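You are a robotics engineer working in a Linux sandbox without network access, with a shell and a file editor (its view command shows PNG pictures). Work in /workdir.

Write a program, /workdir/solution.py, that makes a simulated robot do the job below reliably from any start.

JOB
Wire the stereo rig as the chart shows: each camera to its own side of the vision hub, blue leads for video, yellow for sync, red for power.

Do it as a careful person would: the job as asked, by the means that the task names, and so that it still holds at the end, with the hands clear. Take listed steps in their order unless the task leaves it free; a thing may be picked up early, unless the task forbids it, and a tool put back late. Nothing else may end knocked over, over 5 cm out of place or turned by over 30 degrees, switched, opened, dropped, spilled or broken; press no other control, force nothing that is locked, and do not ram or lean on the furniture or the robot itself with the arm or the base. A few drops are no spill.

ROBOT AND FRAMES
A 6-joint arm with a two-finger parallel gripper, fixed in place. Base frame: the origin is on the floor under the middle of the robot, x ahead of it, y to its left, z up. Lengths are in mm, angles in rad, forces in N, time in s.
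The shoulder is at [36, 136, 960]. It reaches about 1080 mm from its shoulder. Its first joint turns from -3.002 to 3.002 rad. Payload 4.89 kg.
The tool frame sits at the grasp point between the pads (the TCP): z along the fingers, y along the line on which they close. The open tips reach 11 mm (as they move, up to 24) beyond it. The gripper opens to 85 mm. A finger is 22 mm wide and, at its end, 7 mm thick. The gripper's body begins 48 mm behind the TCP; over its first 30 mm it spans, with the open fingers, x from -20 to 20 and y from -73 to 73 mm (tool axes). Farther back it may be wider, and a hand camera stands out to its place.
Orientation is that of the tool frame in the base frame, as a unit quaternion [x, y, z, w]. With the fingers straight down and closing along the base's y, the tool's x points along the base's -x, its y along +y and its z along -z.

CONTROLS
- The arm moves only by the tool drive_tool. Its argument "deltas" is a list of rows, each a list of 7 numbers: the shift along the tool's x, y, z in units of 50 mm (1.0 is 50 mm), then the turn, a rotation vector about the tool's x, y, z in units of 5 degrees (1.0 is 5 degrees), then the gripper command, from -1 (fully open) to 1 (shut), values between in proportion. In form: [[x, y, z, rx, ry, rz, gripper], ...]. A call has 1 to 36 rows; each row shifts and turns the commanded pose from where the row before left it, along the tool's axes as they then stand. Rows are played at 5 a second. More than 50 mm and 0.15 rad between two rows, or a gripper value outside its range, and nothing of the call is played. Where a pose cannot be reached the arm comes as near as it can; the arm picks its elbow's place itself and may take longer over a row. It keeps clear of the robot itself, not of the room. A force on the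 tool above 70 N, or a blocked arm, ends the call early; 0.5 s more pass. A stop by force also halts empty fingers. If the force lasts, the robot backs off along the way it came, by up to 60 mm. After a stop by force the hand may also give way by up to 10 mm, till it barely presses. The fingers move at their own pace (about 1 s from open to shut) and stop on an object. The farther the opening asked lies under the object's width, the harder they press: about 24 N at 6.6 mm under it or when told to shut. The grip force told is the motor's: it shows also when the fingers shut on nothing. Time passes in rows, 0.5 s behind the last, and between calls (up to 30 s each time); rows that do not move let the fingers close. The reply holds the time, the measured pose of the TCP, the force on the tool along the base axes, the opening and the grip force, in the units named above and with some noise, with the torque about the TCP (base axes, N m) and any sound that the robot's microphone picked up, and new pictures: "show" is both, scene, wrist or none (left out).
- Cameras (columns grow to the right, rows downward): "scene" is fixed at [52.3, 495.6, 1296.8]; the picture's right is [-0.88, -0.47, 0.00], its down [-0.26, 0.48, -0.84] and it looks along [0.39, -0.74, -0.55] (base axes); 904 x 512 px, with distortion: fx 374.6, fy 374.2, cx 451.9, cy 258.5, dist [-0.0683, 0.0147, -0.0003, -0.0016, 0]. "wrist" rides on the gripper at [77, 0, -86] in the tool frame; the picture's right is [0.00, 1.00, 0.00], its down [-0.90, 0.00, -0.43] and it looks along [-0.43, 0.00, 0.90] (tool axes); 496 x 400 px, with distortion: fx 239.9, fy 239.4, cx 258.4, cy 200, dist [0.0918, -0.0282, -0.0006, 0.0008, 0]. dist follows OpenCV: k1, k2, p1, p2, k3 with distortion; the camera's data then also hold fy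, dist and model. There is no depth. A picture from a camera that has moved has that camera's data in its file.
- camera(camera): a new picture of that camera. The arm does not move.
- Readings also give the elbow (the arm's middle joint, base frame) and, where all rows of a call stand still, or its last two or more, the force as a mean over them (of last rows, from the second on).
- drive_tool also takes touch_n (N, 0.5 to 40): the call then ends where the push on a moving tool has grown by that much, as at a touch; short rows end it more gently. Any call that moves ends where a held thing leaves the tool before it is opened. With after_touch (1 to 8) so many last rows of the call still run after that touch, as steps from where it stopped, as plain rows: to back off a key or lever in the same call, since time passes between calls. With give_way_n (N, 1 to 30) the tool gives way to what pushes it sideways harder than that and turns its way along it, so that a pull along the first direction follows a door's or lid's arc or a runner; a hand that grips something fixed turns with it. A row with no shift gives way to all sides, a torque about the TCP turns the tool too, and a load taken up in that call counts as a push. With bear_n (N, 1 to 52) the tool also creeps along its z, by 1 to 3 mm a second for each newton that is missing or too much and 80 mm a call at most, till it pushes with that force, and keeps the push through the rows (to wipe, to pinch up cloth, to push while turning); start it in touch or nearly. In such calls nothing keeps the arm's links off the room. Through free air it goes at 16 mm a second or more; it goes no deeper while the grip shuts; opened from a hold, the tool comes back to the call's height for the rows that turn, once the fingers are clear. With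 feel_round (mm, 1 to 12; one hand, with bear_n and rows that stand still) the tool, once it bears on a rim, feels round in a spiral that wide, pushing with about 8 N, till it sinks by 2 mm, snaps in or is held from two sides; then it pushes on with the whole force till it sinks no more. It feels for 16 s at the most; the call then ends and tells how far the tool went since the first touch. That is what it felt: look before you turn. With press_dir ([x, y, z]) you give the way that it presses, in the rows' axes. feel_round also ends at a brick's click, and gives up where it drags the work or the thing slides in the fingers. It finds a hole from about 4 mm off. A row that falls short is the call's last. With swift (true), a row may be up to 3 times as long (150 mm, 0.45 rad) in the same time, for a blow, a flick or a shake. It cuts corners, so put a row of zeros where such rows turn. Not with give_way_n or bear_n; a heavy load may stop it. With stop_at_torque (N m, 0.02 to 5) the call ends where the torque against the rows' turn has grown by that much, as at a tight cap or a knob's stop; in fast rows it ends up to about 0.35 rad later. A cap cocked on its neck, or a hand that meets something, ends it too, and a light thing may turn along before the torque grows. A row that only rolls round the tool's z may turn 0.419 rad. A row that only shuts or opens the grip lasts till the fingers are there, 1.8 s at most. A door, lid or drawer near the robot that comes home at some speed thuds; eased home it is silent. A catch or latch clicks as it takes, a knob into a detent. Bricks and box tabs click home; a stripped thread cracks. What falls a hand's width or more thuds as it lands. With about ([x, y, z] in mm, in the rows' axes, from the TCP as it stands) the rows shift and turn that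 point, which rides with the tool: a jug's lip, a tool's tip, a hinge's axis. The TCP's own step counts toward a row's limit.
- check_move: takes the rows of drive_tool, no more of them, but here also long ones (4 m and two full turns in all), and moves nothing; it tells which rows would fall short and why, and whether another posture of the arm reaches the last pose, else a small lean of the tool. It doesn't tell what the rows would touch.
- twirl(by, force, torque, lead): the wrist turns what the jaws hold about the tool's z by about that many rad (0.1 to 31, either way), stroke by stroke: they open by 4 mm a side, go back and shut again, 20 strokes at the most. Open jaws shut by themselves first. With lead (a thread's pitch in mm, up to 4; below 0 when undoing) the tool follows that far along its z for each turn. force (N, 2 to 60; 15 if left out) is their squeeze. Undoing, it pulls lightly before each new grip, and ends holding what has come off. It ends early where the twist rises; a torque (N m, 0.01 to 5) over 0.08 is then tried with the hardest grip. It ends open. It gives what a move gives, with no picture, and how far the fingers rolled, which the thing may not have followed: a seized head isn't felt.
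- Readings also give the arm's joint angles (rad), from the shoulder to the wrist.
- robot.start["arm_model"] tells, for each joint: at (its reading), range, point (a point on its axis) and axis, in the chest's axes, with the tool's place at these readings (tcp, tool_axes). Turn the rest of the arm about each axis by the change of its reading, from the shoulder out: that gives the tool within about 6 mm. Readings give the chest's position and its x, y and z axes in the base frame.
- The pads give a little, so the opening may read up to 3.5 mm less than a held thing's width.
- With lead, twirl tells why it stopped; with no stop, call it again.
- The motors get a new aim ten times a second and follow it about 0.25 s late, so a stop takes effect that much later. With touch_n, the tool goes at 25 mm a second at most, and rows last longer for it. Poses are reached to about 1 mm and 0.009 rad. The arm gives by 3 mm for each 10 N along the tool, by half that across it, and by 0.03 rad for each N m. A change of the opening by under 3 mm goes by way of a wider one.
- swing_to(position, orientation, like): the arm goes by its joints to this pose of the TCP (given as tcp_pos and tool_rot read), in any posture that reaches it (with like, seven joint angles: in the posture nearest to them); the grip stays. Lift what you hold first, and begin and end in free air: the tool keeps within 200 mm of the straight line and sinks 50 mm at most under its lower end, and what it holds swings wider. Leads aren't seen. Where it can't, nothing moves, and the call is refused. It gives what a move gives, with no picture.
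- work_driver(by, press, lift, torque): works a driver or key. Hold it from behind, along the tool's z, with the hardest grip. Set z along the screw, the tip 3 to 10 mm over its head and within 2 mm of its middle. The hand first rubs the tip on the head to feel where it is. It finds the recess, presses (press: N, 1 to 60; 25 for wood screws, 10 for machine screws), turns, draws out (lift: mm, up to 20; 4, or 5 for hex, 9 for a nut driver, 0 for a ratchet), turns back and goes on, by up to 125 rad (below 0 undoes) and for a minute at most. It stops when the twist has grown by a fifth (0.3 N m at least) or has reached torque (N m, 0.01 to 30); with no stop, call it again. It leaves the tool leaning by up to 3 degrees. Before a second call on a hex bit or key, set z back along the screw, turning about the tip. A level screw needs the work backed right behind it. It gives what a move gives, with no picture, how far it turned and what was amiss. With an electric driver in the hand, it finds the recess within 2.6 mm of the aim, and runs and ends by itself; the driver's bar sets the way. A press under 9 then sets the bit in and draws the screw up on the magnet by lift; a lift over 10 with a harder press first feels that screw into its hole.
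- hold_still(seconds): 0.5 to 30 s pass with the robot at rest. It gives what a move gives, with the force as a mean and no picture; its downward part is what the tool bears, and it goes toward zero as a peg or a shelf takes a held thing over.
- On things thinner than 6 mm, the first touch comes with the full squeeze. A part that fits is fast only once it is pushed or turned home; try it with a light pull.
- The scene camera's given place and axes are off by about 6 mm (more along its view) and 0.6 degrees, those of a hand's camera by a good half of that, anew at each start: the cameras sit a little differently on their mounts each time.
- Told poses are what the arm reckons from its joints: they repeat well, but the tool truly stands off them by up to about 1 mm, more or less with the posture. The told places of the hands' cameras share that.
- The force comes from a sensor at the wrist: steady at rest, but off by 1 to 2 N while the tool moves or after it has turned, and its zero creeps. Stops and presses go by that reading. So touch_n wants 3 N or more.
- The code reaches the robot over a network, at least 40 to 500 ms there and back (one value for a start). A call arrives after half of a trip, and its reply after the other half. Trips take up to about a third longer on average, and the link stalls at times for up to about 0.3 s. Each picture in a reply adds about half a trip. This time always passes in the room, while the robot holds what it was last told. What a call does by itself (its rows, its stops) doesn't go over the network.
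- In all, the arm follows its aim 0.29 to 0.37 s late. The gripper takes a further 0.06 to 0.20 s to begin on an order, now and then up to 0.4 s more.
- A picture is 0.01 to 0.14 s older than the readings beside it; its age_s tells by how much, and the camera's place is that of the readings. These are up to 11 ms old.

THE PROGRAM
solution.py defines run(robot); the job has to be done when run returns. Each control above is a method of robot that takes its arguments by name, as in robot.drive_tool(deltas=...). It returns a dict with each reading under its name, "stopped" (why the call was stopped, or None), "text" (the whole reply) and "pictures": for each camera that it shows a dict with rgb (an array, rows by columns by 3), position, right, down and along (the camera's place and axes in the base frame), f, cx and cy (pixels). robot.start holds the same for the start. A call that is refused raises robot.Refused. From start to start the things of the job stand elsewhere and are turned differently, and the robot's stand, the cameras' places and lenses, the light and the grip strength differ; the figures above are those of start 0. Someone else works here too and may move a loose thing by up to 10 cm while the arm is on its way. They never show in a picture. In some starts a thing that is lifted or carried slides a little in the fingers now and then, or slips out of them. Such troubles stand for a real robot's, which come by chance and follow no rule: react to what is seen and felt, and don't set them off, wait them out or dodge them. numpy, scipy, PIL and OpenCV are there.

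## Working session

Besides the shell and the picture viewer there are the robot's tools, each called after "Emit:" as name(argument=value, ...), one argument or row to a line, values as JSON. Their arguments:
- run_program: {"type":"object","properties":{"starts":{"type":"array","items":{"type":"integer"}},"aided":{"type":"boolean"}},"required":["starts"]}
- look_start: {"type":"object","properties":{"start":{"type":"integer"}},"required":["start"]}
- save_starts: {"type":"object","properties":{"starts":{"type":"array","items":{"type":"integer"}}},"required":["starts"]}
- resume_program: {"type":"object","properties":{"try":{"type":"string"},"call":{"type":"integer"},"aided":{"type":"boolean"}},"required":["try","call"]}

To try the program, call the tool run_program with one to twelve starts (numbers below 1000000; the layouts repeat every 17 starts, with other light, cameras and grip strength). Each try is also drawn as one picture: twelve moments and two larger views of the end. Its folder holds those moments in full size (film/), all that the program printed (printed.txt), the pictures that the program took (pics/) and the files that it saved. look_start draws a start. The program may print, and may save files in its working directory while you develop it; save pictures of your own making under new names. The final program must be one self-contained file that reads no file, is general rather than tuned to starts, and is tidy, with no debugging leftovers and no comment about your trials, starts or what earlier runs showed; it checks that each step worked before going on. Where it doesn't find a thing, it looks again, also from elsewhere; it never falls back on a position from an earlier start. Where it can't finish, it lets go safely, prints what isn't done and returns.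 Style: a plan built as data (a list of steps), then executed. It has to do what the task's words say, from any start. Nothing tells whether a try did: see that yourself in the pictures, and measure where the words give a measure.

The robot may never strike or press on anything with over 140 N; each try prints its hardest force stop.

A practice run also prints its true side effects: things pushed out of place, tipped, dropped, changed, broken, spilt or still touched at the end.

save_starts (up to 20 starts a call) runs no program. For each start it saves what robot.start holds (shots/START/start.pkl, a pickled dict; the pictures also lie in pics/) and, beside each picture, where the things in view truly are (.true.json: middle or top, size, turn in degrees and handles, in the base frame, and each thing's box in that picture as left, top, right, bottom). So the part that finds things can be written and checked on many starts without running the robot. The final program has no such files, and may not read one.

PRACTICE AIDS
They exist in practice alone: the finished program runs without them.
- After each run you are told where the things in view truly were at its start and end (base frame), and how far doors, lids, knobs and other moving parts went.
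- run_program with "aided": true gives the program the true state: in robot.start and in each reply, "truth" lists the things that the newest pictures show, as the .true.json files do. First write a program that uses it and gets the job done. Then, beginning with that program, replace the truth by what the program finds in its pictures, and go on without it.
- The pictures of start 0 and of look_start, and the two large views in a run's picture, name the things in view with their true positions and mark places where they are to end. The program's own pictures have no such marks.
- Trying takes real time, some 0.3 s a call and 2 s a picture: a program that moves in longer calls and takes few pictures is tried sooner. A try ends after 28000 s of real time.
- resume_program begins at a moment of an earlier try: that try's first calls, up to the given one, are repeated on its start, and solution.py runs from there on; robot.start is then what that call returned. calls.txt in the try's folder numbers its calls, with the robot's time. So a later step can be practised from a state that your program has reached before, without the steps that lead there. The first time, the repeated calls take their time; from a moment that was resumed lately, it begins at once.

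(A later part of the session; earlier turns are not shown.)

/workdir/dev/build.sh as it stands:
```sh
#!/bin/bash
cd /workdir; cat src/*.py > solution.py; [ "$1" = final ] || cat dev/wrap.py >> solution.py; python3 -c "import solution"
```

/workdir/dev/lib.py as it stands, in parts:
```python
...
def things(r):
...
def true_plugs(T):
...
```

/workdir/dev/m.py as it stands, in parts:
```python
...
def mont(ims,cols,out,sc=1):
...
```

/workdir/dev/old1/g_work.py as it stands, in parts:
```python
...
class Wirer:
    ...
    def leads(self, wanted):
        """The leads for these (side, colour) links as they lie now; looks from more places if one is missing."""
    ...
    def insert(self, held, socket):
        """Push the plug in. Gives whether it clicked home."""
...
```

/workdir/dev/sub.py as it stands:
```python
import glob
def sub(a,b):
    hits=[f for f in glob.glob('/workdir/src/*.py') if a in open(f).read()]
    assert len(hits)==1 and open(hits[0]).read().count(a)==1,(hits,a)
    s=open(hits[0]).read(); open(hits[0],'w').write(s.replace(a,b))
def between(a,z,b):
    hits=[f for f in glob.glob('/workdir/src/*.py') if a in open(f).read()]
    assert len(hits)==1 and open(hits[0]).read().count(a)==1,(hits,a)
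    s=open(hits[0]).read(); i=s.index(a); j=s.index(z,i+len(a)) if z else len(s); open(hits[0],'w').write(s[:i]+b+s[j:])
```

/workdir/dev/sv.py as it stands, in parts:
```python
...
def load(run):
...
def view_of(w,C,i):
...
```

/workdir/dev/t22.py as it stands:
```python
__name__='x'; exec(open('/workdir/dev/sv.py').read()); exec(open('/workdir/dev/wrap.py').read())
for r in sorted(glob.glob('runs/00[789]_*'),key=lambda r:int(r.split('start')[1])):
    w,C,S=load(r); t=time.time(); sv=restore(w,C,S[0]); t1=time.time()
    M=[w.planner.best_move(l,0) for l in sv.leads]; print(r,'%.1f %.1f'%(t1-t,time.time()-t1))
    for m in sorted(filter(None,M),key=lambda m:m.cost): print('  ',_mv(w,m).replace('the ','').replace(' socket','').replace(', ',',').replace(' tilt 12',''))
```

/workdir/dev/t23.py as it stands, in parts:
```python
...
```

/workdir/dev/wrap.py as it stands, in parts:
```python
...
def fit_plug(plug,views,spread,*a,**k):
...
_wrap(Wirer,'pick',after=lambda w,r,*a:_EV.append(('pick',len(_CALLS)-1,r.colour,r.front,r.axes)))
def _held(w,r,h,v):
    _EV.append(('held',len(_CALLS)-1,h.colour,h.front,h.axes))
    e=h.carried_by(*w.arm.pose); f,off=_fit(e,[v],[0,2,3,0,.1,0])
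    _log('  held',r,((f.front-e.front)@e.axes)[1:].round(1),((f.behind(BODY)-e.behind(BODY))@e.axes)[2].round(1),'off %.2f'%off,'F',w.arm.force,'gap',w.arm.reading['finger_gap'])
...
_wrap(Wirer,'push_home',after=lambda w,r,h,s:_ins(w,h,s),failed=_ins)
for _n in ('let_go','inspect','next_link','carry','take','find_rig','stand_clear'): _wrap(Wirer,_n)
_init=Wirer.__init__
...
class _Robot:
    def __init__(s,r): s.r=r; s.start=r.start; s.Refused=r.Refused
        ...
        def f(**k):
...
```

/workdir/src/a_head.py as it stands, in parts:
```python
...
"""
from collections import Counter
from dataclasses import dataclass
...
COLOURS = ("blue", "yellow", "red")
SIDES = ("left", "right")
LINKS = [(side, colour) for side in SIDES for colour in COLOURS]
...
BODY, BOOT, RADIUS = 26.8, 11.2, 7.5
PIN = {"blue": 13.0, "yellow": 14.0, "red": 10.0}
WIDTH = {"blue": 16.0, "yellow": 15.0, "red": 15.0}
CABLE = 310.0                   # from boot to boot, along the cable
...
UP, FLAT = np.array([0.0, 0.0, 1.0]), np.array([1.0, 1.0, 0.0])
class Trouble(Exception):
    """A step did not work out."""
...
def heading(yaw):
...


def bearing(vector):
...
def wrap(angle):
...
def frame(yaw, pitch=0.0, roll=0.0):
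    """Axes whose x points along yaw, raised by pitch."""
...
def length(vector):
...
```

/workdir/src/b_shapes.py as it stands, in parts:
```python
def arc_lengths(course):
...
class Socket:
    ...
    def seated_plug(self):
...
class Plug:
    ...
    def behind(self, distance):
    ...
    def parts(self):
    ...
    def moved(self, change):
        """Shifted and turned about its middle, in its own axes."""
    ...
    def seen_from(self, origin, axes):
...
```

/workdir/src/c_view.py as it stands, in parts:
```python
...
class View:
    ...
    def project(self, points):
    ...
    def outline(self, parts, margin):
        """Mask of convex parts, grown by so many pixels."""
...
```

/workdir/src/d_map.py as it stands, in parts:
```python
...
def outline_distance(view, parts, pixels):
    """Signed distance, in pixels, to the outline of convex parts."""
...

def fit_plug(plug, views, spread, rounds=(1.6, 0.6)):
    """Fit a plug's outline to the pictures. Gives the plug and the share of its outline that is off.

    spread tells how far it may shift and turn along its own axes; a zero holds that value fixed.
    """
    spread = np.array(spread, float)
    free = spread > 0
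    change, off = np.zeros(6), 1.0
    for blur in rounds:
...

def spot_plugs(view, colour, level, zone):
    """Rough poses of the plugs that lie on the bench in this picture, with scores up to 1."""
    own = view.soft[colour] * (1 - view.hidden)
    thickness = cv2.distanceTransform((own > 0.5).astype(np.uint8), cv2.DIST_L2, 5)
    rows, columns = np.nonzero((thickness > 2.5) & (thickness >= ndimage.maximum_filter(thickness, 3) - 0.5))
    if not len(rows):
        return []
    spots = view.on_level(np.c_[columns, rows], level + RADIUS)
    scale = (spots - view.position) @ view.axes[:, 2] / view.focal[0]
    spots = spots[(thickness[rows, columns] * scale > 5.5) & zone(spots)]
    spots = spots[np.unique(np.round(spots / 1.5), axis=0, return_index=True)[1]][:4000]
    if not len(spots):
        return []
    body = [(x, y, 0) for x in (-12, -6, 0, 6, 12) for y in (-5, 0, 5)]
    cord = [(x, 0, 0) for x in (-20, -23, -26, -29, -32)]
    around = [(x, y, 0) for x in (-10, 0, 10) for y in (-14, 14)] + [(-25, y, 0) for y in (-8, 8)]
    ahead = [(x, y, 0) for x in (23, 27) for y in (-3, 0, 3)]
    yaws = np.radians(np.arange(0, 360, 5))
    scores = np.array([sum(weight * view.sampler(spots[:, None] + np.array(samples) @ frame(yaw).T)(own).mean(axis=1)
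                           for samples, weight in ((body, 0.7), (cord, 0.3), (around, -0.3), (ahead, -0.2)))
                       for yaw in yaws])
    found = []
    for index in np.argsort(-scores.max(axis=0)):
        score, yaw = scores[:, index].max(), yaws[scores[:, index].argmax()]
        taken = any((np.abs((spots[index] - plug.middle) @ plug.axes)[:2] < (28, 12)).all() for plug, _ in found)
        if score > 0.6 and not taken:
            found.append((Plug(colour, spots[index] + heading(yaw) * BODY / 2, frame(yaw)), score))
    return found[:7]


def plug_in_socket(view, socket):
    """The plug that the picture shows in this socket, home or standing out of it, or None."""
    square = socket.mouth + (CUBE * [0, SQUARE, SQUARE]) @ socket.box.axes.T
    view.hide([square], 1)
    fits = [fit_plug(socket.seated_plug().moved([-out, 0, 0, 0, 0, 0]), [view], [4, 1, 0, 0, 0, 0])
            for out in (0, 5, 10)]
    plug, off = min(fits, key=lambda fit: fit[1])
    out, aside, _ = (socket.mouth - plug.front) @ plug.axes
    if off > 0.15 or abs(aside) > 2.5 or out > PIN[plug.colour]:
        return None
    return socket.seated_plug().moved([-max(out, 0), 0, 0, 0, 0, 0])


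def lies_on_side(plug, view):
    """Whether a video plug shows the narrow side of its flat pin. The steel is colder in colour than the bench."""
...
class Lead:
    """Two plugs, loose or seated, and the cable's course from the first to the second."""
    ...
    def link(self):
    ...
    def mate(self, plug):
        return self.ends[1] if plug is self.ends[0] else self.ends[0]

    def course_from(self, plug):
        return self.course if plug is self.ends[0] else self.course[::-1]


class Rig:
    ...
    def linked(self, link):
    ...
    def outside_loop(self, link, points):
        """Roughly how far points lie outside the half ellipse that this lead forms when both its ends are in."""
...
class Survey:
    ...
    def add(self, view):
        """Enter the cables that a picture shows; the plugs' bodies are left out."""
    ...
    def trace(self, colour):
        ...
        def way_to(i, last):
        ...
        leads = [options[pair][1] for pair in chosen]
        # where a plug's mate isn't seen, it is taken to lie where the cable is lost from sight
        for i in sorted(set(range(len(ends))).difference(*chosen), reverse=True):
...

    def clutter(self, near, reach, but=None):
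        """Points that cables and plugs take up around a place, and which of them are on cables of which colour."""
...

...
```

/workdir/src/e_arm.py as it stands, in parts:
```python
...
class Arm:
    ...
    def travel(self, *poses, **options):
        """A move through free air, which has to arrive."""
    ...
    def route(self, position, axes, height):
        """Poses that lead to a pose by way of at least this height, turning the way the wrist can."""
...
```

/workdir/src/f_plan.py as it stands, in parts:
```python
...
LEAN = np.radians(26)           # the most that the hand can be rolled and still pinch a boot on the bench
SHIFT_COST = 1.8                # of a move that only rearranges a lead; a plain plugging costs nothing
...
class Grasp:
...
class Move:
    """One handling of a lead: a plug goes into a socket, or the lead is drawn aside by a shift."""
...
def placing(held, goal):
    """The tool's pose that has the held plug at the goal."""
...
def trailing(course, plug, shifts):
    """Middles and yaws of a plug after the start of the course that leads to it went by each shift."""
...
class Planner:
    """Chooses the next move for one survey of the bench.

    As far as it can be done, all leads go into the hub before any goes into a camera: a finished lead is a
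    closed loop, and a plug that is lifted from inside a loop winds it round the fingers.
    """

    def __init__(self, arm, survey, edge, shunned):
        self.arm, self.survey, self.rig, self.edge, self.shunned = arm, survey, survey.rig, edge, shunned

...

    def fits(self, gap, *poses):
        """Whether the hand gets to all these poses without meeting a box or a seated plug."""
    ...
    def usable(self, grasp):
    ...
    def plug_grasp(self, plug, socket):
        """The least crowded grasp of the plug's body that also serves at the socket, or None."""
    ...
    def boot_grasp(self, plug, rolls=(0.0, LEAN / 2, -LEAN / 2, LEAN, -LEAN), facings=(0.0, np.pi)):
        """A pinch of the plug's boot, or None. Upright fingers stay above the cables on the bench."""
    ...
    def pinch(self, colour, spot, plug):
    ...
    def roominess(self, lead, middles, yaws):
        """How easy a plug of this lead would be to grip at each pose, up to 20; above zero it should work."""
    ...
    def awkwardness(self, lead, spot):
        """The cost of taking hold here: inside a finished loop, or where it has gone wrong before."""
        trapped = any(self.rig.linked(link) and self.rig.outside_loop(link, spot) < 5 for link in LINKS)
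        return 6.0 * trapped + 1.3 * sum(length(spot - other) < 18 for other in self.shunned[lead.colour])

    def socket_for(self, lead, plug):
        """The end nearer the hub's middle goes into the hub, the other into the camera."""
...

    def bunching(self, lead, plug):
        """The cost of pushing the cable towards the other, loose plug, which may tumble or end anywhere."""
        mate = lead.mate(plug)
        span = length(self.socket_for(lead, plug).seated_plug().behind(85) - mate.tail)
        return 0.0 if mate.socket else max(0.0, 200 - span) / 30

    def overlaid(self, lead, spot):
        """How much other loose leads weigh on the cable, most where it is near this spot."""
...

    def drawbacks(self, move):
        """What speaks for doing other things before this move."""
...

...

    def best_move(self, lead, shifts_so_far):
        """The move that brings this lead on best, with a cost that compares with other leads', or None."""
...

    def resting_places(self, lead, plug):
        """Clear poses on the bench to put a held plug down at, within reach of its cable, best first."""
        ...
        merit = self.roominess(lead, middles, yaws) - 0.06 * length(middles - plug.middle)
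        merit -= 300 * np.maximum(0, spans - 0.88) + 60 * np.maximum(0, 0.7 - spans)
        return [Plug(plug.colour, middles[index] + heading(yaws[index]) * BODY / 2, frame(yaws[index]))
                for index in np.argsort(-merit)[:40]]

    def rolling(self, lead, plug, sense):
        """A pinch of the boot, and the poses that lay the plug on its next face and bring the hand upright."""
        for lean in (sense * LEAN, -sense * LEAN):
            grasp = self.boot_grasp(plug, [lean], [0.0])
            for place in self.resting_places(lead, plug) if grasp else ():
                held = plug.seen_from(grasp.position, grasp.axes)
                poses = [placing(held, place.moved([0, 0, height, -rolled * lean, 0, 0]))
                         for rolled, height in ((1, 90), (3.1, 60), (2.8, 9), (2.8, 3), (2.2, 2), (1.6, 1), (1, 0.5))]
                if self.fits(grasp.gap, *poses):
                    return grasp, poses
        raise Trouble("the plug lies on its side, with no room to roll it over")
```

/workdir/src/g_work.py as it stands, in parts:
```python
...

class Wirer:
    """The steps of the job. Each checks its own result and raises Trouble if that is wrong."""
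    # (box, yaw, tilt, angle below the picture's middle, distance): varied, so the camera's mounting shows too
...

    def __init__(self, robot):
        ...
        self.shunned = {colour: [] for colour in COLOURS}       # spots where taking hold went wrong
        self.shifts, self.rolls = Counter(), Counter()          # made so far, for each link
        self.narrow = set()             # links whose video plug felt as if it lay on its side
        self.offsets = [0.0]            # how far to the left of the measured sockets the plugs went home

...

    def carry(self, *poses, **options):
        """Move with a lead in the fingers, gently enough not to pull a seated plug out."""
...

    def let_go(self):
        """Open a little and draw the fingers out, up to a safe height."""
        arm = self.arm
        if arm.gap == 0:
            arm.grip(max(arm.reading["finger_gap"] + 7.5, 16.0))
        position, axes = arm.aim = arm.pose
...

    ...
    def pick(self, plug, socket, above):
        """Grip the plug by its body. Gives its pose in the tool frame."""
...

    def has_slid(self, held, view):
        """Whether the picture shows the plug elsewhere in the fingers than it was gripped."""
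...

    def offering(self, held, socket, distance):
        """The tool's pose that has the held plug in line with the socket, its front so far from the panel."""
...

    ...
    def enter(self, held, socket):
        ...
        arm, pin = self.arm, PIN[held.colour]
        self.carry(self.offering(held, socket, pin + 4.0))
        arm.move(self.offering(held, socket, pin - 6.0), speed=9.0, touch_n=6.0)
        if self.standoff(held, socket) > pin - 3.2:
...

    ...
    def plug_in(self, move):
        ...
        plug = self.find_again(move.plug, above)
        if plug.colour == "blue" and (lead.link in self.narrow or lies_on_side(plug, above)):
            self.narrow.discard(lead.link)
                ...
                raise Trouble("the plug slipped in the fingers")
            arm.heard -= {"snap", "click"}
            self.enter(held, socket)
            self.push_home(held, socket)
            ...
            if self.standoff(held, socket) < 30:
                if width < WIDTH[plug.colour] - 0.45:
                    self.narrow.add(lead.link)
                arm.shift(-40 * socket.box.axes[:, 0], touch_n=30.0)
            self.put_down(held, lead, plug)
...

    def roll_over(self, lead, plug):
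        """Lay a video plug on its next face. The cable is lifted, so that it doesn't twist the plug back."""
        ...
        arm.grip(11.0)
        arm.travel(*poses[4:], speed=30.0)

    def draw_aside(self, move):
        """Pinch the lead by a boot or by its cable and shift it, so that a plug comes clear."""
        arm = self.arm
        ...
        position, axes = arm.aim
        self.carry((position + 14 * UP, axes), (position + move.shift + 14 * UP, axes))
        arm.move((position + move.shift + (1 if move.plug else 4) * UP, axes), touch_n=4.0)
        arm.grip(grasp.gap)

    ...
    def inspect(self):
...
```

```bash
cd /workdir; python3 dev/t23.py; cat dev/t21.py
```

```text
the right camera's blue socket [([18.5, 1.4], 0.0), ([18.7, -0.4], 0.0), ([16.8, -0.0], 0.0)]
the right camera's yellow socket [([-0.0, 0.0], 0.0), ([5.0, -0.0], 0.0), ([10.0, -0.0], 0.0)]
the right camera's red socket [([-0.3, -0.3], 0.0), ([-0.2, -0.3], 0.0), ([-0.2, -0.3], 0.0)]
the left camera's red socket [([0.5, 2.1], 0.01), ([0.6, 2.1], 0.01), ([0.6, 2.1], 0.01)]
the left camera's yellow socket [([1.4, 0.3], 0.0), ([1.5, 0.3], 0.0), ([1.5, 0.3], 0.0)]
the left camera's blue socket [([-0.0, 2.2], 0.12), ([5.0, 2.7], 0.11), ([11.4, -0.0], 0.0)]
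__name__='x'; exec(open('/workdir/dev/sv.py').read())
ims=[]
for r in sorted(glob.glob('runs/00[789]_*'),key=lambda r:int(r.split('start')[1])):
    w,C,S=load(r); o=''
    if int(r.split('start')[1]) in (4,9,16): continue
    for i in range(len(C)-4,len(C)-1):
        v=view_of(w,C,i); box=min(w.rig.boxes,key=lambda b:length(b.origin-v.position))
        for s in w.rig.sockets:
            if s.box is box:
                p=plug_in_socket(v,s); f,off=fit_plug(s.seated_plug(),[v],[4,1,0,0,0,0]); d=(s.mouth-f.front)@f.axes
                o+=' %s/%.1f,%.1f,%d'%('NONE' if p is None else '%.1f'%length(p.front-s.mouth),d[0],d[1],100*off)
    print(r[14:],o)
```

```bash
cd /workdir; cat > dev/t24.py <<'E'
__name__='x'; exec(open('/workdir/dev/sv.py').read())
w,C,S=load('runs/015_start4'); ims=[]
for i in (209,372):
    v=view_of(w,C,i); box=min(w.rig.boxes,key=lambda b:length(b.origin-v.position))
    im=np.ascontiguousarray(v.rgb[:,:,::-1].astype(np.uint8)); im=cv2.resize(im,None,fx=3,fy=3)
    for s in w.rig.sockets:
        if s.box is box:
            p=s.seated_plug(); h=cv2.convexHull((v.project(p.parts()[0])*3+1).astype(np.int32)); cv2.polylines(im,[h],True,(255,255,255),1)
            m=v.outline(p.parts()[:1],0)>0
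            print(s,m.sum(),[v.soft[c][m].mean().round(2) for c in COLOURS],v.hidden[m].mean())
    ims.append(np.ascontiguousarray(im[::-1,::-1][250:800,400:1050]))
mont(ims,2,'dev/o.png')
E
python3 dev/t24.py
```

```text
the right camera's blue socket 851 [np.float32(0.26), np.float32(0.0), np.float32(0.0)] 0.0
the right camera's yellow socket 677 [np.float32(0.0), np.float32(0.37), np.float32(0.0)] 0.0
the right camera's red socket 713 [np.float32(0.0), np.float32(0.0), np.float32(0.97)] 0.0
the left camera's red socket 716 [np.float32(0.0), np.float32(0.0), np.float32(0.92)] 0.0
the left camera's yellow socket 709 [np.float32(0.0), np.float32(0.98), np.float32(0.0)] 0.0
the left camera's blue socket 881 [np.float32(0.26), np.float32(0.0), np.float32(0.0)] 0.0
```

View /workdir/dev/o.png

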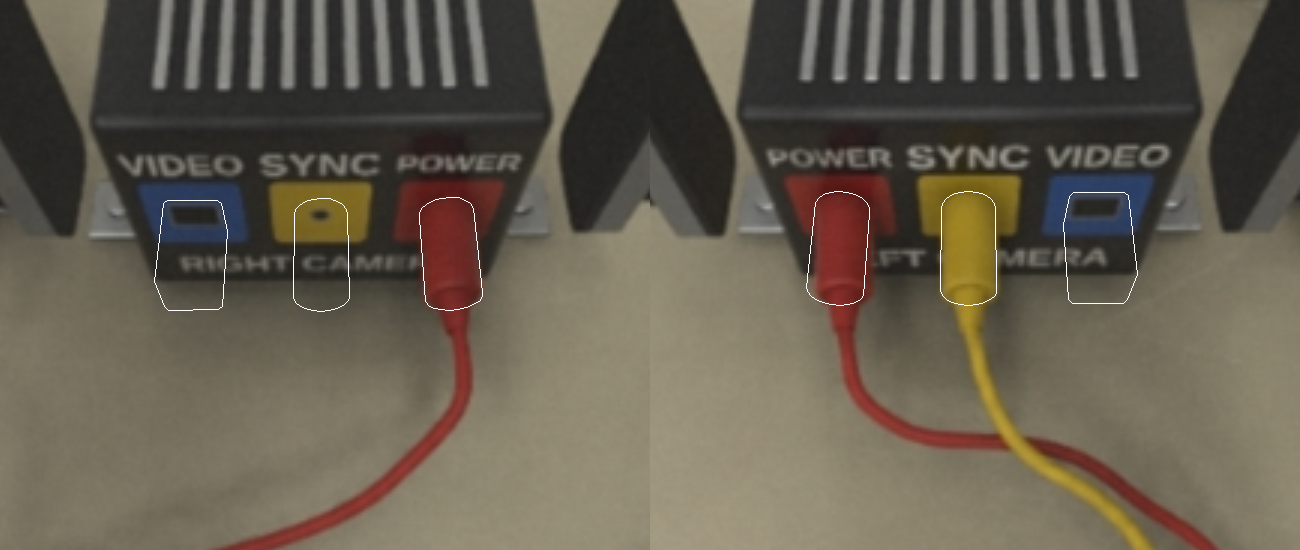

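```bash
cd /workdir; cat > dev/t24.py <<'E'
__name__='x'; exec(open('/workdir/dev/sv.py').read())
w,C,S=load('runs/015_start4'); ims=[]
v=view_of(w,C,209); box=w.rig.boxes[2]
s=[s for s in w.rig.sockets if s.box is box and s.colour=='yellow'][0]
plug_in_socket(v,s)
p=s.seated_plug(); parts=p.parts(); c=v.project(np.vstack(parts)); low=(c.min(0)-3).astype(int); high=(c.max(0)+3).astype(int)
px=np.mgrid[low[0]:high[0], low[1]:high[1]].reshape(2,-1).T
d=outline_distance(v,parts,px).reshape(high-low).T
np.set_printoptions(linewidth=250); print(d.round(0).astype(int)[::3])
print(fit_plug(p,[v],[4,1,0,0,0,0])[1])
import inspect; print(inspect.getsourcefile(fit_plug))
E
python3 dev/t24.py
```

```text
[[11 10  9  8  8  7  6  6  5  5  4  4  4  4  4  4  4  5  5  6  6  7  7  8  9]
 [10  9  8  7  6  5  4  3  3  2  2  1  1  1  1  1  1  2  3  3  4  5  6  7  8]
 [10  9  8  7  6  5  4  3  2  1  0 -1 -2 -2 -2 -1  0  1  2  3  4  4  5  6  7]
 [ 9  8  7  6  5  4  3  2  1  0 -1 -2 -3 -4 -3 -2 -1  0  1  2  3  4  5  6  7]
 [ 8  7  7  6  5  4  3  2  1  0 -1 -2 -3 -4 -3 -2 -1  0  0  1  2  3  4  5  6]
 [ 6  5  4  4  3  3  2  1  0 -1 -2 -3 -4 -5 -4 -3 -2 -1  0  1  2  2  3  3  4]
 [ 4  3  2  2  1  0 -1 -1 -1 -2 -2 -3 -4 -5 -4 -4 -3 -2 -2 -1 -1  0  1  1  2]
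 [ 4  3  2  1  0 -1 -2 -3 -4 -5 -5 -5 -5 -5 -5 -5 -5 -5 -4 -3 -2 -1  0  1  2]
 [ 4  3  2  1  0 -1 -2 -3 -4 -5 -6 -7 -8 -8 -8 -7 -6 -5 -4 -3 -2 -1  0  1  2]
 [ 4  3  2  1  0 -1 -2 -3 -4 -5 -6 -7 -8 -9 -8 -7 -6 -5 -4 -3 -2 -1  0  1  2]
 [ 4  3  2  1  0 -1 -2 -3 -4 -5 -6 -7 -8 -9 -8 -7 -6 -5 -4 -3 -2 -1  0  1  2]
 [ 4  3  2  1  0 -1 -2 -3 -4 -5 -6 -7 -8 -9 -8 -7 -6 -5 -4 -3 -2 -1  0  1  2]
 [ 4  3  2  1  0 -1 -2 -3 -4 -5 -6 -7 -8 -9 -8 -7 -6 -5 -4 -3 -2 -1  0  1  2]
 [ 4  3  2  1  0 -1 -2 -3 -4 -5 -6 -7 -8 -9 -8 -7 -6 -5 -4 -3 -2 -1  0  1  2]
 [ 4  3  2  1  0 -1 -2 -3 -4 -5 -6 -7 -8 -9 -8 -7 -6 -5 -4 -3 -2 -1  0  1  2]
 [ 4  3  2  1  0 -1 -2 -3 -4 -5 -6 -7 -8 -8 -8 -7 -6 -5 -4 -3 -2 -1  0  1  2]
 [ 5  4  3  2  1  0 -1 -2 -3 -4 -5 -5 -5 -5 -5 -5 -5 -4 -4 -3 -2 -1  0  1  2]
 [ 5  4  3  2  2  1  0 -1 -1 -1 -2 -2 -2 -2 -2 -2 -2 -2 -1 -1  0  0  1  2  3]
 [ 7  6  5  4  4  3  3  2  2  1  1  1  1  1  1  1  1  1  2  2  2  3  3  4  5]]
0.0
/workdir/src/d_map.py
```

```bash
cd /workdir; cat >> dev/t24.py <<'E'
_ls=least_squares
def least_squares(f,x,**k):
    r=_ls(f,x,**k); m=f(r.x); print(x,r.x,len(m),np.histogram(m,np.arange(-1,1.1,.25))[0]); return r
print(fit_plug(p,[v],[4,1,0,0,0,0])[1])
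print(v.hidden[low[1]:high[1]:3,low[0]:high[0]].astype(int))
E
python3 dev/t24.py | tail -23
```

```text
/workdir/src/d_map.py
[0. 0.] [ 2.99735823e+01 -1.70028400e-02] 694 [  0   0   0   1 691   1   0   0]
[ 2.99735823e+01 -1.70028400e-02] [0.00035903 0.        ] 367 [  0   0   0   1 366   0   0   0]
0.0
[[0 0 0 0 0 0 0 0 0 0 0 0 0 0 0 0 0 0 0 0 0 0 0 0 0]
 [0 0 0 0 0 0 0 0 0 0 0 0 0 0 0 0 0 0 0 0 0 0 0 0 0]
 [0 0 0 0 0 0 0 0 0 0 0 0 0 0 0 0 0 0 0 0 0 0 0 0 0]
 [0 0 0 0 0 0 0 0 0 0 0 0 0 0 0 0 0 0 0 0 0 0 0 0 0]
 [0 0 0 0 0 0 0 0 0 0 0 0 0 0 0 0 0 0 0 0 0 0 0 0 0]
 [0 0 0 0 0 0 0 0 0 0 0 0 0 0 0 0 0 0 0 0 0 0 0 0 0]
 [0 0 0 0 0 0 0 0 0 0 0 0 0 0 0 0 0 0 0 0 0 0 0 0 0]
 [0 0 0 0 0 0 0 0 0 0 0 0 0 0 0 0 0 0 0 0 0 0 0 0 0]
 [0 0 0 0 0 0 0 0 0 0 0 0 0 0 0 0 0 0 0 0 0 0 0 0 0]
 [0 0 0 0 0 0 0 0 0 0 0 0 0 0 0 0 0 0 0 0 0 0 0 0 0]
 [0 0 0 0 0 0 0 0 0 0 0 0 0 0 0 0 0 0 0 0 0 0 0 0 0]
 [0 0 0 0 0 0 0 0 0 0 0 0 0 0 0 0 0 0 0 0 0 0 0 0 0]
 [0 0 0 0 0 0 0 0 0 0 0 0 0 0 0 0 0 0 0 0 0 0 0 0 0]
 [1 1 1 1 1 1 1 1 1 1 1 1 1 1 1 1 1 1 1 1 1 1 1 1 1]
 [1 1 1 1 1 1 1 1 1 1 1 1 1 1 1 1 1 1 1 1 1 1 1 1 1]
 [1 1 1 1 1 1 1 1 1 1 1 1 1 1 1 1 1 1 1 1 1 1 1 1 1]
 [1 1 1 1 1 1 1 1 1 1 1 1 1 1 1 1 1 1 1 1 1 1 1 1 1]
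 [1 1 1 1 1 1 1 1 1 1 1 1 1 1 1 1 1 1 1 1 1 1 1 1 1]
 [1 1 1 1 1 1 1 1 1 1 1 1 1 1 1 1 1 1 1 1 1 1 1 1 1]]
```

```bash
cd /workdir; cp -r src dev/old2; cat > /tmp/e1.py <<'E'
import sys; sys.path.insert(0,'/workdir/dev')
from sub import *
between('def fit_plug(plug, views, spread','def spot_plugs','''def edge_evidence(plug, views, blur):
    """For each view, the pixels in plain sight along the body's outline, and how much they have its colour."""
    evidence, body = [], plug.parts()[:1]
    for view in views:
        corners = view.project(body[0])
        low = np.maximum(corners.min(axis=0) - 8, 0).astype(int)
        high = np.minimum(corners.max(axis=0) + 9, view.size).astype(int)
        if (high <= low).any():
            continue
        pixels = np.mgrid[low[0]:high[0], low[1]:high[1]].reshape(2, -1).T
        keep = np.abs(outline_distance(view, body, pixels)) < 1.5 + 3 * blur
        pixels = pixels[keep & (view.hidden[pixels[:, 1], pixels[:, 0]] < 0.5)]
        own = view.soft[plug.colour][pixels[:, 1], pixels[:, 0]]
        others = sum(view.soft[colour][pixels[:, 1], pixels[:, 0]] for colour in COLOURS) - own
        evidence.append((view, pixels[others < 0.3], own[others < 0.3]))
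    return evidence if sum(len(own) for _, _, own in evidence) >= 40 else []


def lacking_colour(plug, evidence, blur):
    """For each pixel of the evidence, how much more of the plug's colour it ought to have."""
    parts = plug.parts()
    return np.concatenate([0.5 - 0.5 * np.tanh(outline_distance(view, parts, pixels) / blur) - own
                           for view, pixels, own in evidence])


def fit_plug(plug, views, spread, rounds=(1.6, 0.6)):
    """Fit a plug's outline to the pictures. Gives the plug and the share of its outline that is off.

    spread tells how far it may shift and turn along its own axes; a zero holds that value fixed.
    """
    spread = np.array(spread, float)
    free, change = spread > 0, np.zeros(6)

    def misfit(values, evidence, blur):
        change[free] = values
        return np.r_[values / spread[free], lacking_colour(plug.moved(change), evidence, blur)]

    for blur in rounds:
        evidence = edge_evidence(plug.moved(change), views, blur)
        if not evidence:
            return plug, 1.0
        change[free] = least_squares(misfit, change[free], x_scale=spread[free], loss="soft_l1", f_scale=0.5,
                                     max_nfev=20, ftol=1e-4, args=(evidence, blur)).x
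    evidence = edge_evidence(plug.moved(change), views, rounds[-1])
    if not evidence:
        return plug, 1.0
    lack = lacking_colour(plug.moved(change), evidence, rounds[-1])
    return plug.moved(change), float(np.mean(lack > 0.7) + 0.4 * np.mean(lack < -0.7))


''')
sub('''abs(aside) > 2.5 or out > PIN[plug.colour]:''','''abs(aside) > 3.0 or not -2.5 < out < PIN[plug.colour]:''')
sub('''        return self.ends[1] if plug is self.ends[0] else self.ends[0]
''','''        return max(self.ends, key=lambda end: length(end.middle - plug.middle))
''')
sub('''self.course if plug is self.ends[0] else''','''self.course if self.mate(plug) is self.ends[1] else''')
between('''        # where a plug's mate isn't seen''','''    def clutter''','''        # where a plug's mate isn't seen, the cable is taken to go straight on from where it is lost from sight
        for i in sorted(set(range(len(ends))).difference(*chosen), reverse=True):
            followed = np.where((own[near] > 0.5) & (totals[i] < 1.15 * CABLE), totals[i], 0)
            if followed.max() > 0.3 * CABLE and len(leads) < sum(not self.rig.linked((side, colour)) for side in SIDES):
                course = way_to(i, followed.argmax())[1]
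                yaw = bearing(course[0] - course[:8][-1])
                unseen = np.arange(CABLE - arc_lengths(course)[-1], 0, -self.CELL)
                course = np.vstack([course[0] + unseen[:, None] * heading(yaw), course])
                guess = Plug(colour, course[0] + (BODY + BOOT) * heading(yaw), frame(yaw))
                leads.append(Lead(colour, [guess, ends[i]], course))
        return leads

''')
between('''    """Chooses the next move for one survey''','''    def __init__(self, arm, survey''','''    """Chooses the next move for one survey of the bench.

    A lead that is begun is finished next, unless it would close its loop round another plug: a plug that is
    lifted from inside a loop winds that round the fingers. A plug with no room for the hand is drawn clear first.
    """

''')
between('''    def bunching(self''','''    def overlaid''','''    def bunching(self, lead, plug):
        """The cost of pushing the cable towards the other, loose plug, which may tumble or end anywhere."""
        mate = lead.mate(plug)
        span = length(self.socket_for(lead, plug).seated_plug().behind(85) - mate.tail)
        return 0.0 if mate.socket else max(0.0, 200 - span) / (15 if lead.colour == "blue" else 30)

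''')
between('''    def drawbacks(self''','''    def best_move''','''    def enclosure(self, link, lead, spot):
        """How badly this spot of a lead lies within the loop of a link; less so if its sockets are within too."""
        if link == lead.link or self.rig.outside_loop(link, spot) > 12:
            return 0.0
        nested = link[0] == lead.side and COLOURS.index(lead.colour) < COLOURS.index(link[1])
        return 0.3 if nested else 1.0

    def drawbacks(self, move):
        """What speaks for doing other things before this move."""
        lead, rig = move.lead, self.rig

        def by_boxes(plug):
            x, y, _ = rig.local(plug.middle)
            return x > -75 and abs(y) < 320

        # what lies near the boxes goes first, before other plugs stand out above it
        local = rig.local(lead.course)
        distance = -np.average(local[:, 0], weights=np.where(np.abs(local[:, 1]) < 280, 1.0, 0.1))
        total = distance / 100 - 2.5 * any(map(by_boxes, lead.loose)) + self.overlaid(lead, move.spot)
        others = [(other, plug) for other in self.survey.leads if other is not lead for plug in other.loose]
        enclosed = sum(self.enclosure(lead.link, other, plug.middle) for other, plug in others)
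        total += 5.0 * enclosed - 3.0 if len(lead.loose) == 1 else 1.5 * enclosed
        if move.socket:
            total += 3.0 * any(by_boxes(plug) and abs(rig.local(plug.middle)[1] - rig.local(move.socket.mouth)[1]) < 75
                               for _, plug in others)
        return total

    # ---- moves

    def plugging(self, lead, plug):
        """The move that takes this plug to its socket, or None."""
        socket, mate = self.socket_for(lead, plug), lead.mate(plug)
        grasp = self.plug_grasp(plug, socket) if plug in self.survey.plugs else None
        if grasp is None:
            return None
        cost = grasp.crowding + self.awkwardness(lead, plug.middle) + self.bunching(lead, plug)
        if not mate.socket:
            pull = (socket.seated_plug().behind(85) - plug.behind(73)) * FLAT
            room = self.roominess(lead, *trailing(lead.course_from(plug), mate, pull[None]))[0]
            cost += np.clip((5 - room) / 15, 0, 2) + 1.2 * (socket.box is not self.rig.hub)
        return Move(cost, lead, plug.middle, grasp, plug, socket)

    def shifting(self, lead):
        """The pinch and shift that should best leave a blocked plug in the clear, or None."""
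        shifts = np.array([distance * heading(self.rig.hub.yaw + angle) for distance in (30, 45, 65, 90, 120, 155, 200)
                           for angle in np.radians(np.arange(0, 360, 22.5))])
        arcs = arc_lengths(lead.course)
        first, last = (90 if plug.socket else 22 for plug in lead.ends)
        holds = [(index, plug) for index, plug in zip((0, len(arcs) - 1), lead.ends) if plug in self.survey.plugs]
        holds += [(index, None) for index in np.searchsorted(arcs, np.arange(first, arcs[-1] - last, 14))]
        moves = []
        for index, held in holds:
            spot = lead.course[index]
            grasp = self.pinch(lead.colour, spot, held) if self.rig.local(spot)[0] > self.edge + 12 else None
            if grasp is None:
                continue
            allowed = self.rig.local(spot + shifts)[:, 0] > self.edge + 30
            rooms, slack = {}, 0.0
            for plug, course in zip(lead.ends, (lead.course[index::-1], lead.course[index:])):
                leash = arc_lengths(course)[-1]
                if plug.socket:
                    span, spans = length(spot - plug.tail), length(spot + shifts - plug.tail)
                    allowed &= spans < max(0.85 * leash, span)
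                    slack += np.maximum(0, min(span, 0.8 * leash) - spans)
                    continue
                middles, yaws = trailing(course, plug, shifts)
                slack += np.maximum(0, length(spot - plug.middle) - length(spot + shifts - middles))
                unseen = 0 if plug in self.survey.plugs else np.maximum(0, 60 - length(middles - plug.middle))
                rooms[plug] = np.minimum(self.roominess(lead, middles, yaws) - 0.05 * leash, 12) - unseen
            merit = np.max([room - 8 * self.bunching(lead, plug) for plug, room in rooms.items()], axis=0)
            merit += 0.15 * np.clip(np.min(list(rooms.values()), axis=0), -20, 10) - 0.05 * length(shifts) - 0.25 * slack
            costs = SHIFT_COST + grasp.crowding + self.awkwardness(lead, spot) + (12 - merit) / 10
            costs += self.overlaid(lead, spot) * (0.3 + length(shifts) / 60)
            moves += [Move(cost, lead, spot, grasp, held, shift=shift)
                      for cost, shift in zip(costs[allowed], shifts[allowed])]
        for move in sorted(moves, key=lambda move: move.cost)[:200]:
            parts = np.linspace(1, 0, int(length(move.shift) / 15), endpoint=False)
            way = [(move.grasp.position + part * move.shift + 10 * UP, move.grasp.axes) for part in parts]
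            if self.usable(Grasp(*way[0], move.grasp.gap)) and self.fits(move.grasp.gap, *way):
                return move
        return None

''')
sub('''        trapped = any(self.rig.linked(link) and self.rig.outside_loop(link, spot) < 5 for link in LINKS)
''','''        trapped = max(self.rig.linked(link) * self.enclosure(link, lead, spot) for link in LINKS)
''')
sub('''        merit -= 300 * np.maximum(0, spans - 0.88) + 60 * np.maximum(0, 0.7 - spans)
''','''        merit -= 300 * np.maximum(0, spans - 0.88) + 60 * np.maximum(0, 0.7 - spans) + 4 * np.abs(wrap(yaws - plug.yaw))
''')
between('''    def rolling(self''',None,'''    def rolling(self, lead, plug, sense):
        """A pinch of the boot, the poses that lay the plug on its next face, and the sense in which they do so."""
        lift = 50 if self.overlaid(lead, plug.middle) else 90
        for lean in (sense * LEAN, -sense * LEAN):
            grasp = self.boot_grasp(plug, [lean], [0.0])
            for place in self.resting_places(lead, plug) if grasp else ():
                held = plug.seen_from(grasp.position, grasp.axes)
                poses = [placing(held, place.moved([0, 0, height, -rolled * lean, 0, 0])) for rolled, height in
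                         ((1, lift), (3.1, 0.7 * lift), (2.8, 9), (2.8, 3), (2.2, 2), (1.6, 1), (1, 0.5))]
                if self.fits(grasp.gap, *poses):
                    return grasp, poses, np.sign(lean)
        raise Trouble("the plug lies on its side, with no room to roll it over")


''')
# work
sub('''        self.shifts, self.rolls = Counter(), Counter()          # made so far, for each link
        self.narrow = set()             # links whose video plug felt as if it lay on its side
''','''        self.shifts = Counter()         # made so far, for each link
        self.rolls = defaultdict(list)  # the senses in which the video plug for a socket was rolled
        self.narrow = set()             # sockets whose video plug felt as if it lay on its side
''')
sub('from collections import Counter','from collections import Counter, defaultdict')
between('''    def carry(self''','''    def let_go''','')
between('''    def has_slid(self''','''    def offering''','')
sub('''        self.carry(self.offering(held, socket, pin + 4.0))
''','''        arm.travel(self.offering(held, socket, pin + 4.0), touch_n=20.0)
''')
between('''        if plug.colour == "blue" and (lead.link in self.narrow''','''            arm.heard -= {"snap", "click"}
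            self.enter''','''        in_doubt = len(self.rolls[socket]) % 5 == 4     # then it is tried as it lies, in case the look deceives
        if socket in self.narrow or (plug.colour == "blue" and lies_on_side(plug, above) and not in_doubt):
            self.roll_over(lead, plug, socket)
            return
        held = self.pick(plug, socket, above)
        width = arm.reading["finger_gap"]
        position, axes = self.offering(held, socket, 40.0)
        try:
            arm.travel(*arm.route(position, axes, position[2] + 26), speed=CARRYING)
            if arm.reading["finger_gap"] < width - 1.5:
                raise Trouble("the plug slipped out of the fingers")
''')
sub('''                if width < WIDTH[plug.colour] - 0.45:
                    self.narrow.add(lead.link)
''','''                if plug.colour == "blue" and width < WIDTH["blue"] - 0.45:
                    self.narrow.add(socket)
''')
sub('def roll_over(self, lead, plug):','def roll_over(self, lead, plug, socket):')
sub('''        arm = self.arm
        grasp, poses = self.planner.rolling(lead, plug, (-1) ** self.rolls[lead.link])
''','''        arm, senses = self.arm, self.rolls[socket]
        grasp, poses, sense = self.planner.rolling(lead, plug, -senses[-1] if senses else 1)
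''')
sub('''        arm.travel(*poses[4:], speed=30.0)
''','''        arm.travel(*poses[4:], speed=30.0)
        senses.append(sense)
        self.narrow.discard(socket)
''')
sub('''        self.carry((position + 14 * UP, axes), (position + move.shift + 14 * UP, axes))
''','''        hanging = self.rig.local(move.lead.course)[:, 0].min() < self.edge
        raised = position + (60 if hanging else 20) * UP
        arm.travel((raised, axes), (raised + move.shift, axes), speed=0.5 * CARRYING)
''')
sub('''class Wirer:
''','''CARRYING = 150.0                # mm a second, with a plug in the fingers


class Wirer:
''')
s=open('/workdir/dev/wrap.py').read()
i=s.index('def _held('); j=s.index('_I=[0]'); s=s[:i]+s[j:]
s=s.replace("'carry',","")
open('/workdir/dev/wrap.py','w').write(s)
E
python3 /tmp/e1.py && dev/build.sh && python3 dev/t23.py && python3 dev/t21.py; grep -n "offering(held, socket, " dev/old1/*.py | head; grep -n "standoff\|before" dev/old1/g_work.py | head -20
```

```text
the right camera's blue socket [([18.5, 1.4], 0.48), ([18.7, -0.4], 0.46), ([16.8, -0.0], 0.48)]
the right camera's yellow socket [([-0.0, 0.0], 0.51), ([5.0, -0.0], 0.5), ([10.0, -0.0], 0.51)]
the right camera's red socket [([-0.3, -0.3], 0.0), ([-0.2, -0.3], 0.0), ([-0.2, -0.3], 0.0)]
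the left camera's red socket [([0.5, 2.1], 0.0), ([0.6, 2.1], 0.0), ([0.6, 2.1], 0.0)]
the left camera's yellow socket [([1.4, 0.3], 0.0), ([1.5, 0.3], 0.0), ([1.5, 0.3], 0.0)]
the left camera's blue socket [([-0.0, 2.2], 0.48), ([5.0, 2.7], 0.48), ([11.4, -0.0], 0.49)]
0  0.4/0.4,0.2,0 2.2/2.0,0.1,0 1.3/1.3,0.4,0 0.6/0.6,-0.2,1 0.6/0.6,-0.6,0 0.4/0.4,-0.4,0 2.2/2.2,-0.2,0 4.3/4.2,-0.1,0 2.0/2.0,0.6,0 0.2/0.2,-0.6,0 1.0/1.0,-0.6,0 1.8/1.8,-0.4,0
1  0.0/-0.4,-0.4,4 0.8/0.8,-0.3,0 0.6/0.6,-0.3,0 0.0/-0.1,-0.5,2 1.0/1.0,-0.4,0 0.6/0.6,-0.2,0 0.6/0.6,0.3,0 2.2/2.2,0.3,0 0.1/0.1,0.2,1 0.6/0.6,0.3,0 1.8/1.8,0.2,0 0.0/-0.3,0.3,0
2  0.2/0.2,-0.7,3 1.9/1.9,-0.7,0 1.0/1.0,-0.5,0 0.7/0.7,-0.4,0 1.6/1.6,-0.8,0 0.3/0.3,-0.3,0 0.0/-0.9,-0.5,0 1.1/1.1,-0.4,0 0.0/0.0,-0.9,0 0.1/0.1,-0.0,0 2.2/2.1,-0.3,0 0.0/-0.4,0.2,0
3  0.0/-0.4,-0.7,0 0.6/0.5,-0.6,0 0.2/0.2,-0.6,0 0.6/0.6,-1.3,0 0.3/0.3,-0.8,0 0.9/0.9,-0.5,0 0.1/0.1,-0.4,0 0.4/0.3,-0.2,0 0.1/0.1,-0.2,0 0.7/0.7,0.2,0 0.6/0.5,-0.3,0 0.3/0.3,-0.3,0
5  0.6/0.5,-0.7,1 1.4/1.4,-0.6,0 0.4/0.4,-0.5,0 0.1/0.1,-0.7,1 0.8/0.8,-0.6,0 0.3/0.3,-0.2,0 0.4/0.4,0.0,0 1.2/1.2,-0.3,0 0.5/0.5,-0.1,0 0.0/-0.1,0.0,0 1.3/1.2,-0.0,0 0.3/0.3,-0.1,0
6  0.0/-0.1,0.0,0 1.0/0.8,-0.1,0 0.5/0.5,-0.0,0 1.0/1.0,-0.1,0 0.9/0.9,-0.5,0 0.4/0.4,-0.6,0 0.4/0.4,0.1,0 0.8/0.7,0.0,0 0.9/0.9,-0.2,0 0.5/0.5,-0.7,0 1.0/0.9,-0.4,0 0.5/0.5,-0.2,0
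7  0.3/0.3,-0.3,0 0.6/0.6,-0.8,0 0.2/0.2,-0.4,0 0.4/0.4,0.2,0 1.0/1.0,0.1,0 1.1/1.1,0.2,0 0.0/-0.1,0.5,0 0.8/0.8,0.1,0 0.6/0.6,0.6,0 0.1/0.0,-0.4,0 0.8/0.7,-0.5,0 0.3/0.3,-0.4,0
dev/old1/f_plan.py:25:def offering(held, socket, distance):
dev/old1/g_work.py:187:        position, axes = offering(held, socket, 36.0)
dev/old1/g_work.py:200:        arm.travel(offering(held, socket, pin + 4.0), speed=50.0)
dev/old1/g_work.py:202:        arm.move(offering(held, socket, pin - 4.0), speed=9.0, touch_n=6.0)
dev/old1/g_work.py:241:            held = self.look_at_held(held, offering(held, socket, 36.0))
```

```bash
cd /workdir; cat > dev/t21.py <<'E'
__name__='x'; exec(open('/workdir/dev/sv.py').read())
for r in sorted(glob.glob('runs/00[789]_*'),key=lambda r:int(r.split('start')[1])):
    w,C,S=load(r); o=''
    if int(r.split('start')[1]) in (4,9,16): continue
    for i in range(len(C)-4,len(C)-1):
        v=view_of(w,C,i); box=min(w.rig.boxes,key=lambda b:length(b.origin-v.position)); T=true_plugs(things(C[i][2]))
        for s in w.rig.sockets:
            if s.box is box:
                p=plug_in_socket(v,s); t=min(T,key=lambda t:length(t.front-s.mouth))
                o+=' %s%s/%.1f'%(s.colour[0],'NONE' if p is None else '%.1f'%length(p.front-s.mouth),((s.mouth-t.front)@s.box.axes)[0])
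    print(r[14:],o)
E
python3 dev/t21.py; python3 dev/t22.py 2>&1 | cut -c1-150
```

```text
0  r0.4/-1.2 y2.2/-0.1 b1.3/0.4 b0.6/-0.8 y0.6/-1.2 r0.4/-1.1 r2.2/2.2 y4.3/2.2 b2.0/0.8 b0.2/-0.1 y1.0/-0.7 r1.8/-0.7
1  b0.0/0.6 y0.8/-0.0 r0.6/-0.0 b0.0/-0.5 y1.0/-0.0 r0.6/-0.0 r0.6/1.0 y2.2/1.0 b0.1/0.5 r0.6/0.0 y1.8/0.0 b0.0/0.5
2  b0.2/0.8 y1.9/0.2 r1.0/0.2 r0.7/0.1 y1.6/0.1 b0.3/0.5 b0.0/0.6 y1.1/-0.0 r0.0/-0.0 r0.1/0.2 y2.2/0.2 b0.0/-0.4
3  b0.0/0.0 y0.6/0.5 r0.2/0.5 b0.6/1.8 y0.3/0.3 r0.9/1.3 r0.1/0.3 y0.4/0.3 b0.1/0.8 r0.7/1.2 y0.6/0.2 b0.3/0.8
5  b0.6/1.1 y1.4/0.2 r0.4/0.2 b0.1/0.6 y0.8/0.4 r0.3/0.6 r0.4/0.6 y1.2/0.6 b0.5/0.8 r0.0/0.5 y1.3/0.4 b0.3/0.6
6  r0.0/0.1 y1.0/0.0 b0.5/0.3 b1.0/0.3 y0.9/0.8 r0.4/1.1 r0.4/0.4 y0.8/0.4 b0.9/-0.0 b0.5/0.8 y1.0/1.4 r0.5/1.4
7  b0.3/-1.0 y0.6/-0.5 r0.2/-0.4 r0.4/-0.2 y1.0/-0.2 b1.1/0.4 r0.0/-0.6 y0.8/-0.5 b0.6/-0.0 b0.1/-0.7 y0.8/-0.2 r0.3/-0.2
runs/007_start0 0.5 1.7
   SHIFT 0.1 right boot at [ -27. -120.] by [-83.  34.] lean 26 y[-28,-94,8]@91 y[-23,-432,8]@-89
   SHIFT 0.7 right boot at [ -48. -288.] by [-32. -32.] lean 13 r[-49,-314,8]@-91 r[-41,24,8]@88
   PLUG 2.0 b[-30,104,8]@-71 -> hub's left blue tilt 19 gap 28 mate b[-131,428,8]@107
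   PLUG 4.1 y[-211,396,8]@88 -> left camera's yellow gap 27 mate y[-220,58,8]@-91
   PLUG 4.6 r[-142,356,8]@88 -> left camera's red gap 27 mate r[-150,17,8]@-92
   PLUG 6.1 b[-172,-129,8]@99 -> hub's right blue gap 28 mate b[-113,-462,8]@-79
runs/008_start1 0.5 1.9
   SHIFT 0.3 right cable at [ -38. -204.] by [-60. -25.] lean 22 r[-33,-266,8]@-87 r[-46,70,8]@92
   PLUG 1.0 b[-19,333,8]@83 -> left camera's blue gap 23 mate b[-54,-3,8]@-95
   PLUG 2.1 b[-218,-59,8]@96 -> hub's right blue gap 28 mate b[-183,-395,8]@-83
   PLUG 4.4 y[-136,-29,8]@90 -> hub's right yellow gap 27 mate y[-138,-368,8]@-90
   SHIFT 4.8 left cable at [-132.  138.] by [-28. -11.] lean 0 r[-131,90,8]@-87 r[-150,428,8]@93
   PLUG 6.2 y[-178,354,8]@84 -> left camera's yellow gap 27 mate y[-213,18,8]@-96
runs/009_start2 0.5 3.0
   SHIFT 0.3 left boot at [-25.  64.] by [-120.    0.] lean 26 b[-26,38,8]@-90 b[-19,376,8]@88
   PLUG 1.0 r[-151,258,8]@111 -> left camera's red gap 27 mate r[-33,-56,8]@-69
   PLUG 3.3 y[-203,392,8]@90 -> left camera's yellow gap 27 mate y[-201,54,8]@-89
   SHIFT 3.6 right cable at [ -46. -192.] by [-110.  110.] lean 22 y[-39,-145,8]@80 y[-101,-477,8]@-101
   SHIFT 5.0 right cable at [ -76. -128.] by [-60.  25.] lean 0 r[-87,-79,8]@101 r[-25,-411,8]@-79
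   PLUG 5.8 b[-87,20,8]@74 -> hub's right blue gap 28 mate b[-172,-307,8]@-104
runs/009_start3 0.5 1.0
   PLUG -0.7 r[-28,-126,8]@91 -> hub's right red gap 27 mate r[-21,-463,8]@-88
   SHIFT 0.1 left boot at [-16. 134.] by [-65.   0.] lean 13 b[-36,441,8]@94 b[-14,107,8]@-85
   PLUG 1.8 r[-135,90,8]@-92 -> hub's left red gap 27 mate r[-124,428,8]@88
   PLUG 5.2 y[-211,375,8]@93 -> left camera's yellow gap 27 mate y[-193,37,8]@-87
   PLUG 5.5 y[-110,-132,8]@95 -> hub's right yellow gap 27 mate y[-82,-468,8]@-85
   PLUG 8.0 b[-200,-37,8]@92 -> hub's right blue gap 28 mate b[-190,-375,8]@-89
runs/009_start4 0.5 3.6
   SHIFT 0.6 right boot at [ -32. -160.] by [-60. -25.] lean 0 r[-42,-134,8]@106 r[51,-459,8]@-74
   SHIFT 1.6 left boot at [-29.  66.] by [-60. -25.] lean 26 b[-32,40,8]@-98 b[15,376,8]@81
   SHIFT 1.6 right boot at [-56. -94.] by [-32.  32.] lean 13 b[-83,-405,8]@-94 b[-53,-68,8]@85
   SHIFT 4.8 left boot at [-139.  152.] by [-30.   0.] lean 0 y[-142,125,8]@-94 y[-140,460,8]@88
   SHIFT 5.2 right cable at [-162. -200.] by [-30.   0.] lean 0 y[-139,-387,8]@-89 y[-146,-49,8]@91
   PLUG 5.5 r[-139,49,8]@-93 -> hub's left red gap 27 mate r[-115,382,8]@87
runs/009_start5 0.5 2.2
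   SHIFT 0.1 right boot at [  36. -364.] by [ 25. -60.] lean 0 r[-23,-59,8]@100 r[40,-391,8]@-78
   PLUG 2.6 r[-143,33,8]@-80 -> hub's left red gap 27 mate r[-202,365,8]@100
   SHIFT 3.4 left boot at [-42. 176.] by [-11. -28.] lean 13 y[-37,150,8]@-80 y[-96,483,8]@100
   SHIFT 3.8 right boot at [-181. -130.] by [60. 25.] lean 0 b[-185,-105,8]@97 b[-149,-441,8]@-84
   PLUG 4.3 y[-133,-285,8]@-78 -> right camera's yellow gap 27 mate y[-200,45,8]@102
   PLUG 5.3 b[-97,94,8]@-104 -> hub's left blue gap 28 mate b[-15,422,8]@76
runs/009_start6 0.5 2.2
   SHIFT 0.4 right boot at [ -19. -100.] by [-65.   0.] lean 26 r[-23,-74,8]@98 r[25,-408,8]@-82
   PLUG 0.5 b[-59,69,8]@-80 -> hub's left blue gap 28 mate b[-111,401,8]@104
   SHIFT 3.7 right cable at [-181. -108.] by [-11.  28.] lean 0 b[-200,-374,8]@-94 b[-182,-36,8]@87
   PLUG 4.0 y[-120,-305,8]@-85 -> right camera's yellow gap 27 mate y[-145,31,8]@95
   SHIFT 4.7 left boot at [-97. 160.] by [-30.   0.] lean 0 r[-100,133,8]@-94 r[-64,466,8]@84
   PLUG 5.3 y[-210,390,8]@90 -> left camera's yellow gap 27 mate y[-215,52,8]@-91
runs/009_start7 0.5 1.2
   PLUG 0.1 r[30,-372,8]@-78 -> right camera's red gap 27 mate r[-36,-41,8]@101
   SHIFT 4.2 left boot at [-169.  134.] by [65. -0.] lean 0 y[-165,108,8]@-85 y[-203,442,8]@98
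   PLUG 4.4 y[-128,-85,8]@87 -> hub's right yellow gap 27 mate y[-148,-422,8]@-93
   PLUG 4.4 b[-146,29,8]@-82 -> hub's left blue gap 28 mate b[-198,360,8]@100
   PLUG 4.5 r[-159,376,8]@76 -> left camera's red gap 22 mate r[-218,46,8]@-92
   PLUG 5.0 b[-199,-76,8]@91 -> hub's right blue gap 28 mate b[-197,-415,8]@-90
runs/008_start9 0.5 2.6
   SHIFT 0.5 right boot at [ -59. -128.] by [-28.  11.] lean 0 r[-61,-102,8]@93 r[-44,-440,8]@-87
   PLUG 1.6 y[-12,-343,8]@-84 -> right camera's yellow gap 27 mate y[-46,-6,8]@96
   SHIFT 3.2 left boot at [-121.  152.] by [ -0. -30.] lean 0 r[-131,127,8]@-110 r[-14,444,8]@70
   SHIFT 4.5 left cable at [ 54. 352.] by [-17.  42.] lean 12 b[-16,100,8]@-106 b[79,419,8]@73
   PLUG 4.6 b[-177,-289,8]@-84 -> right camera's blue gap 28 mate b[-212,42,8]@97
   PLUG 6.5 y[-174,121,8]@-96 -> hub's left yellow gap 27 mate y[-135,458,8]@84
runs/008_start16 0.5 2.0
   SHIFT 1.2 left cable at [-54. 318.] by [-141.  141.] lean 0 r[-14,137,8]@-90 r[-13,475,8]@90
   PLUG 2.6 y[-127,-358,8]@-91 -> right camera's yellow gap 27 mate y[-120,-21,8]@89
   SHIFT 3.4 left boot at [-27. -10.] by [-45.   0.] lean 26 b[-29,-37,8]@-91 b[-16,301,8]@88
   PLUG 3.5 y[-208,77,8]@-95 -> hub's left yellow gap 27 mate y[-177,413,8]@85
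   SHIFT 6.0 right boot at [-197. -128.] by [-11. -28.] lean 0 b[-198,-102,8]@91 b[-196,-439,8]@-89
   PLUG 7.8 r[-160,58,8]@84 -> hub's right red gap 27 mate r[-193,-277,8]@-96
```

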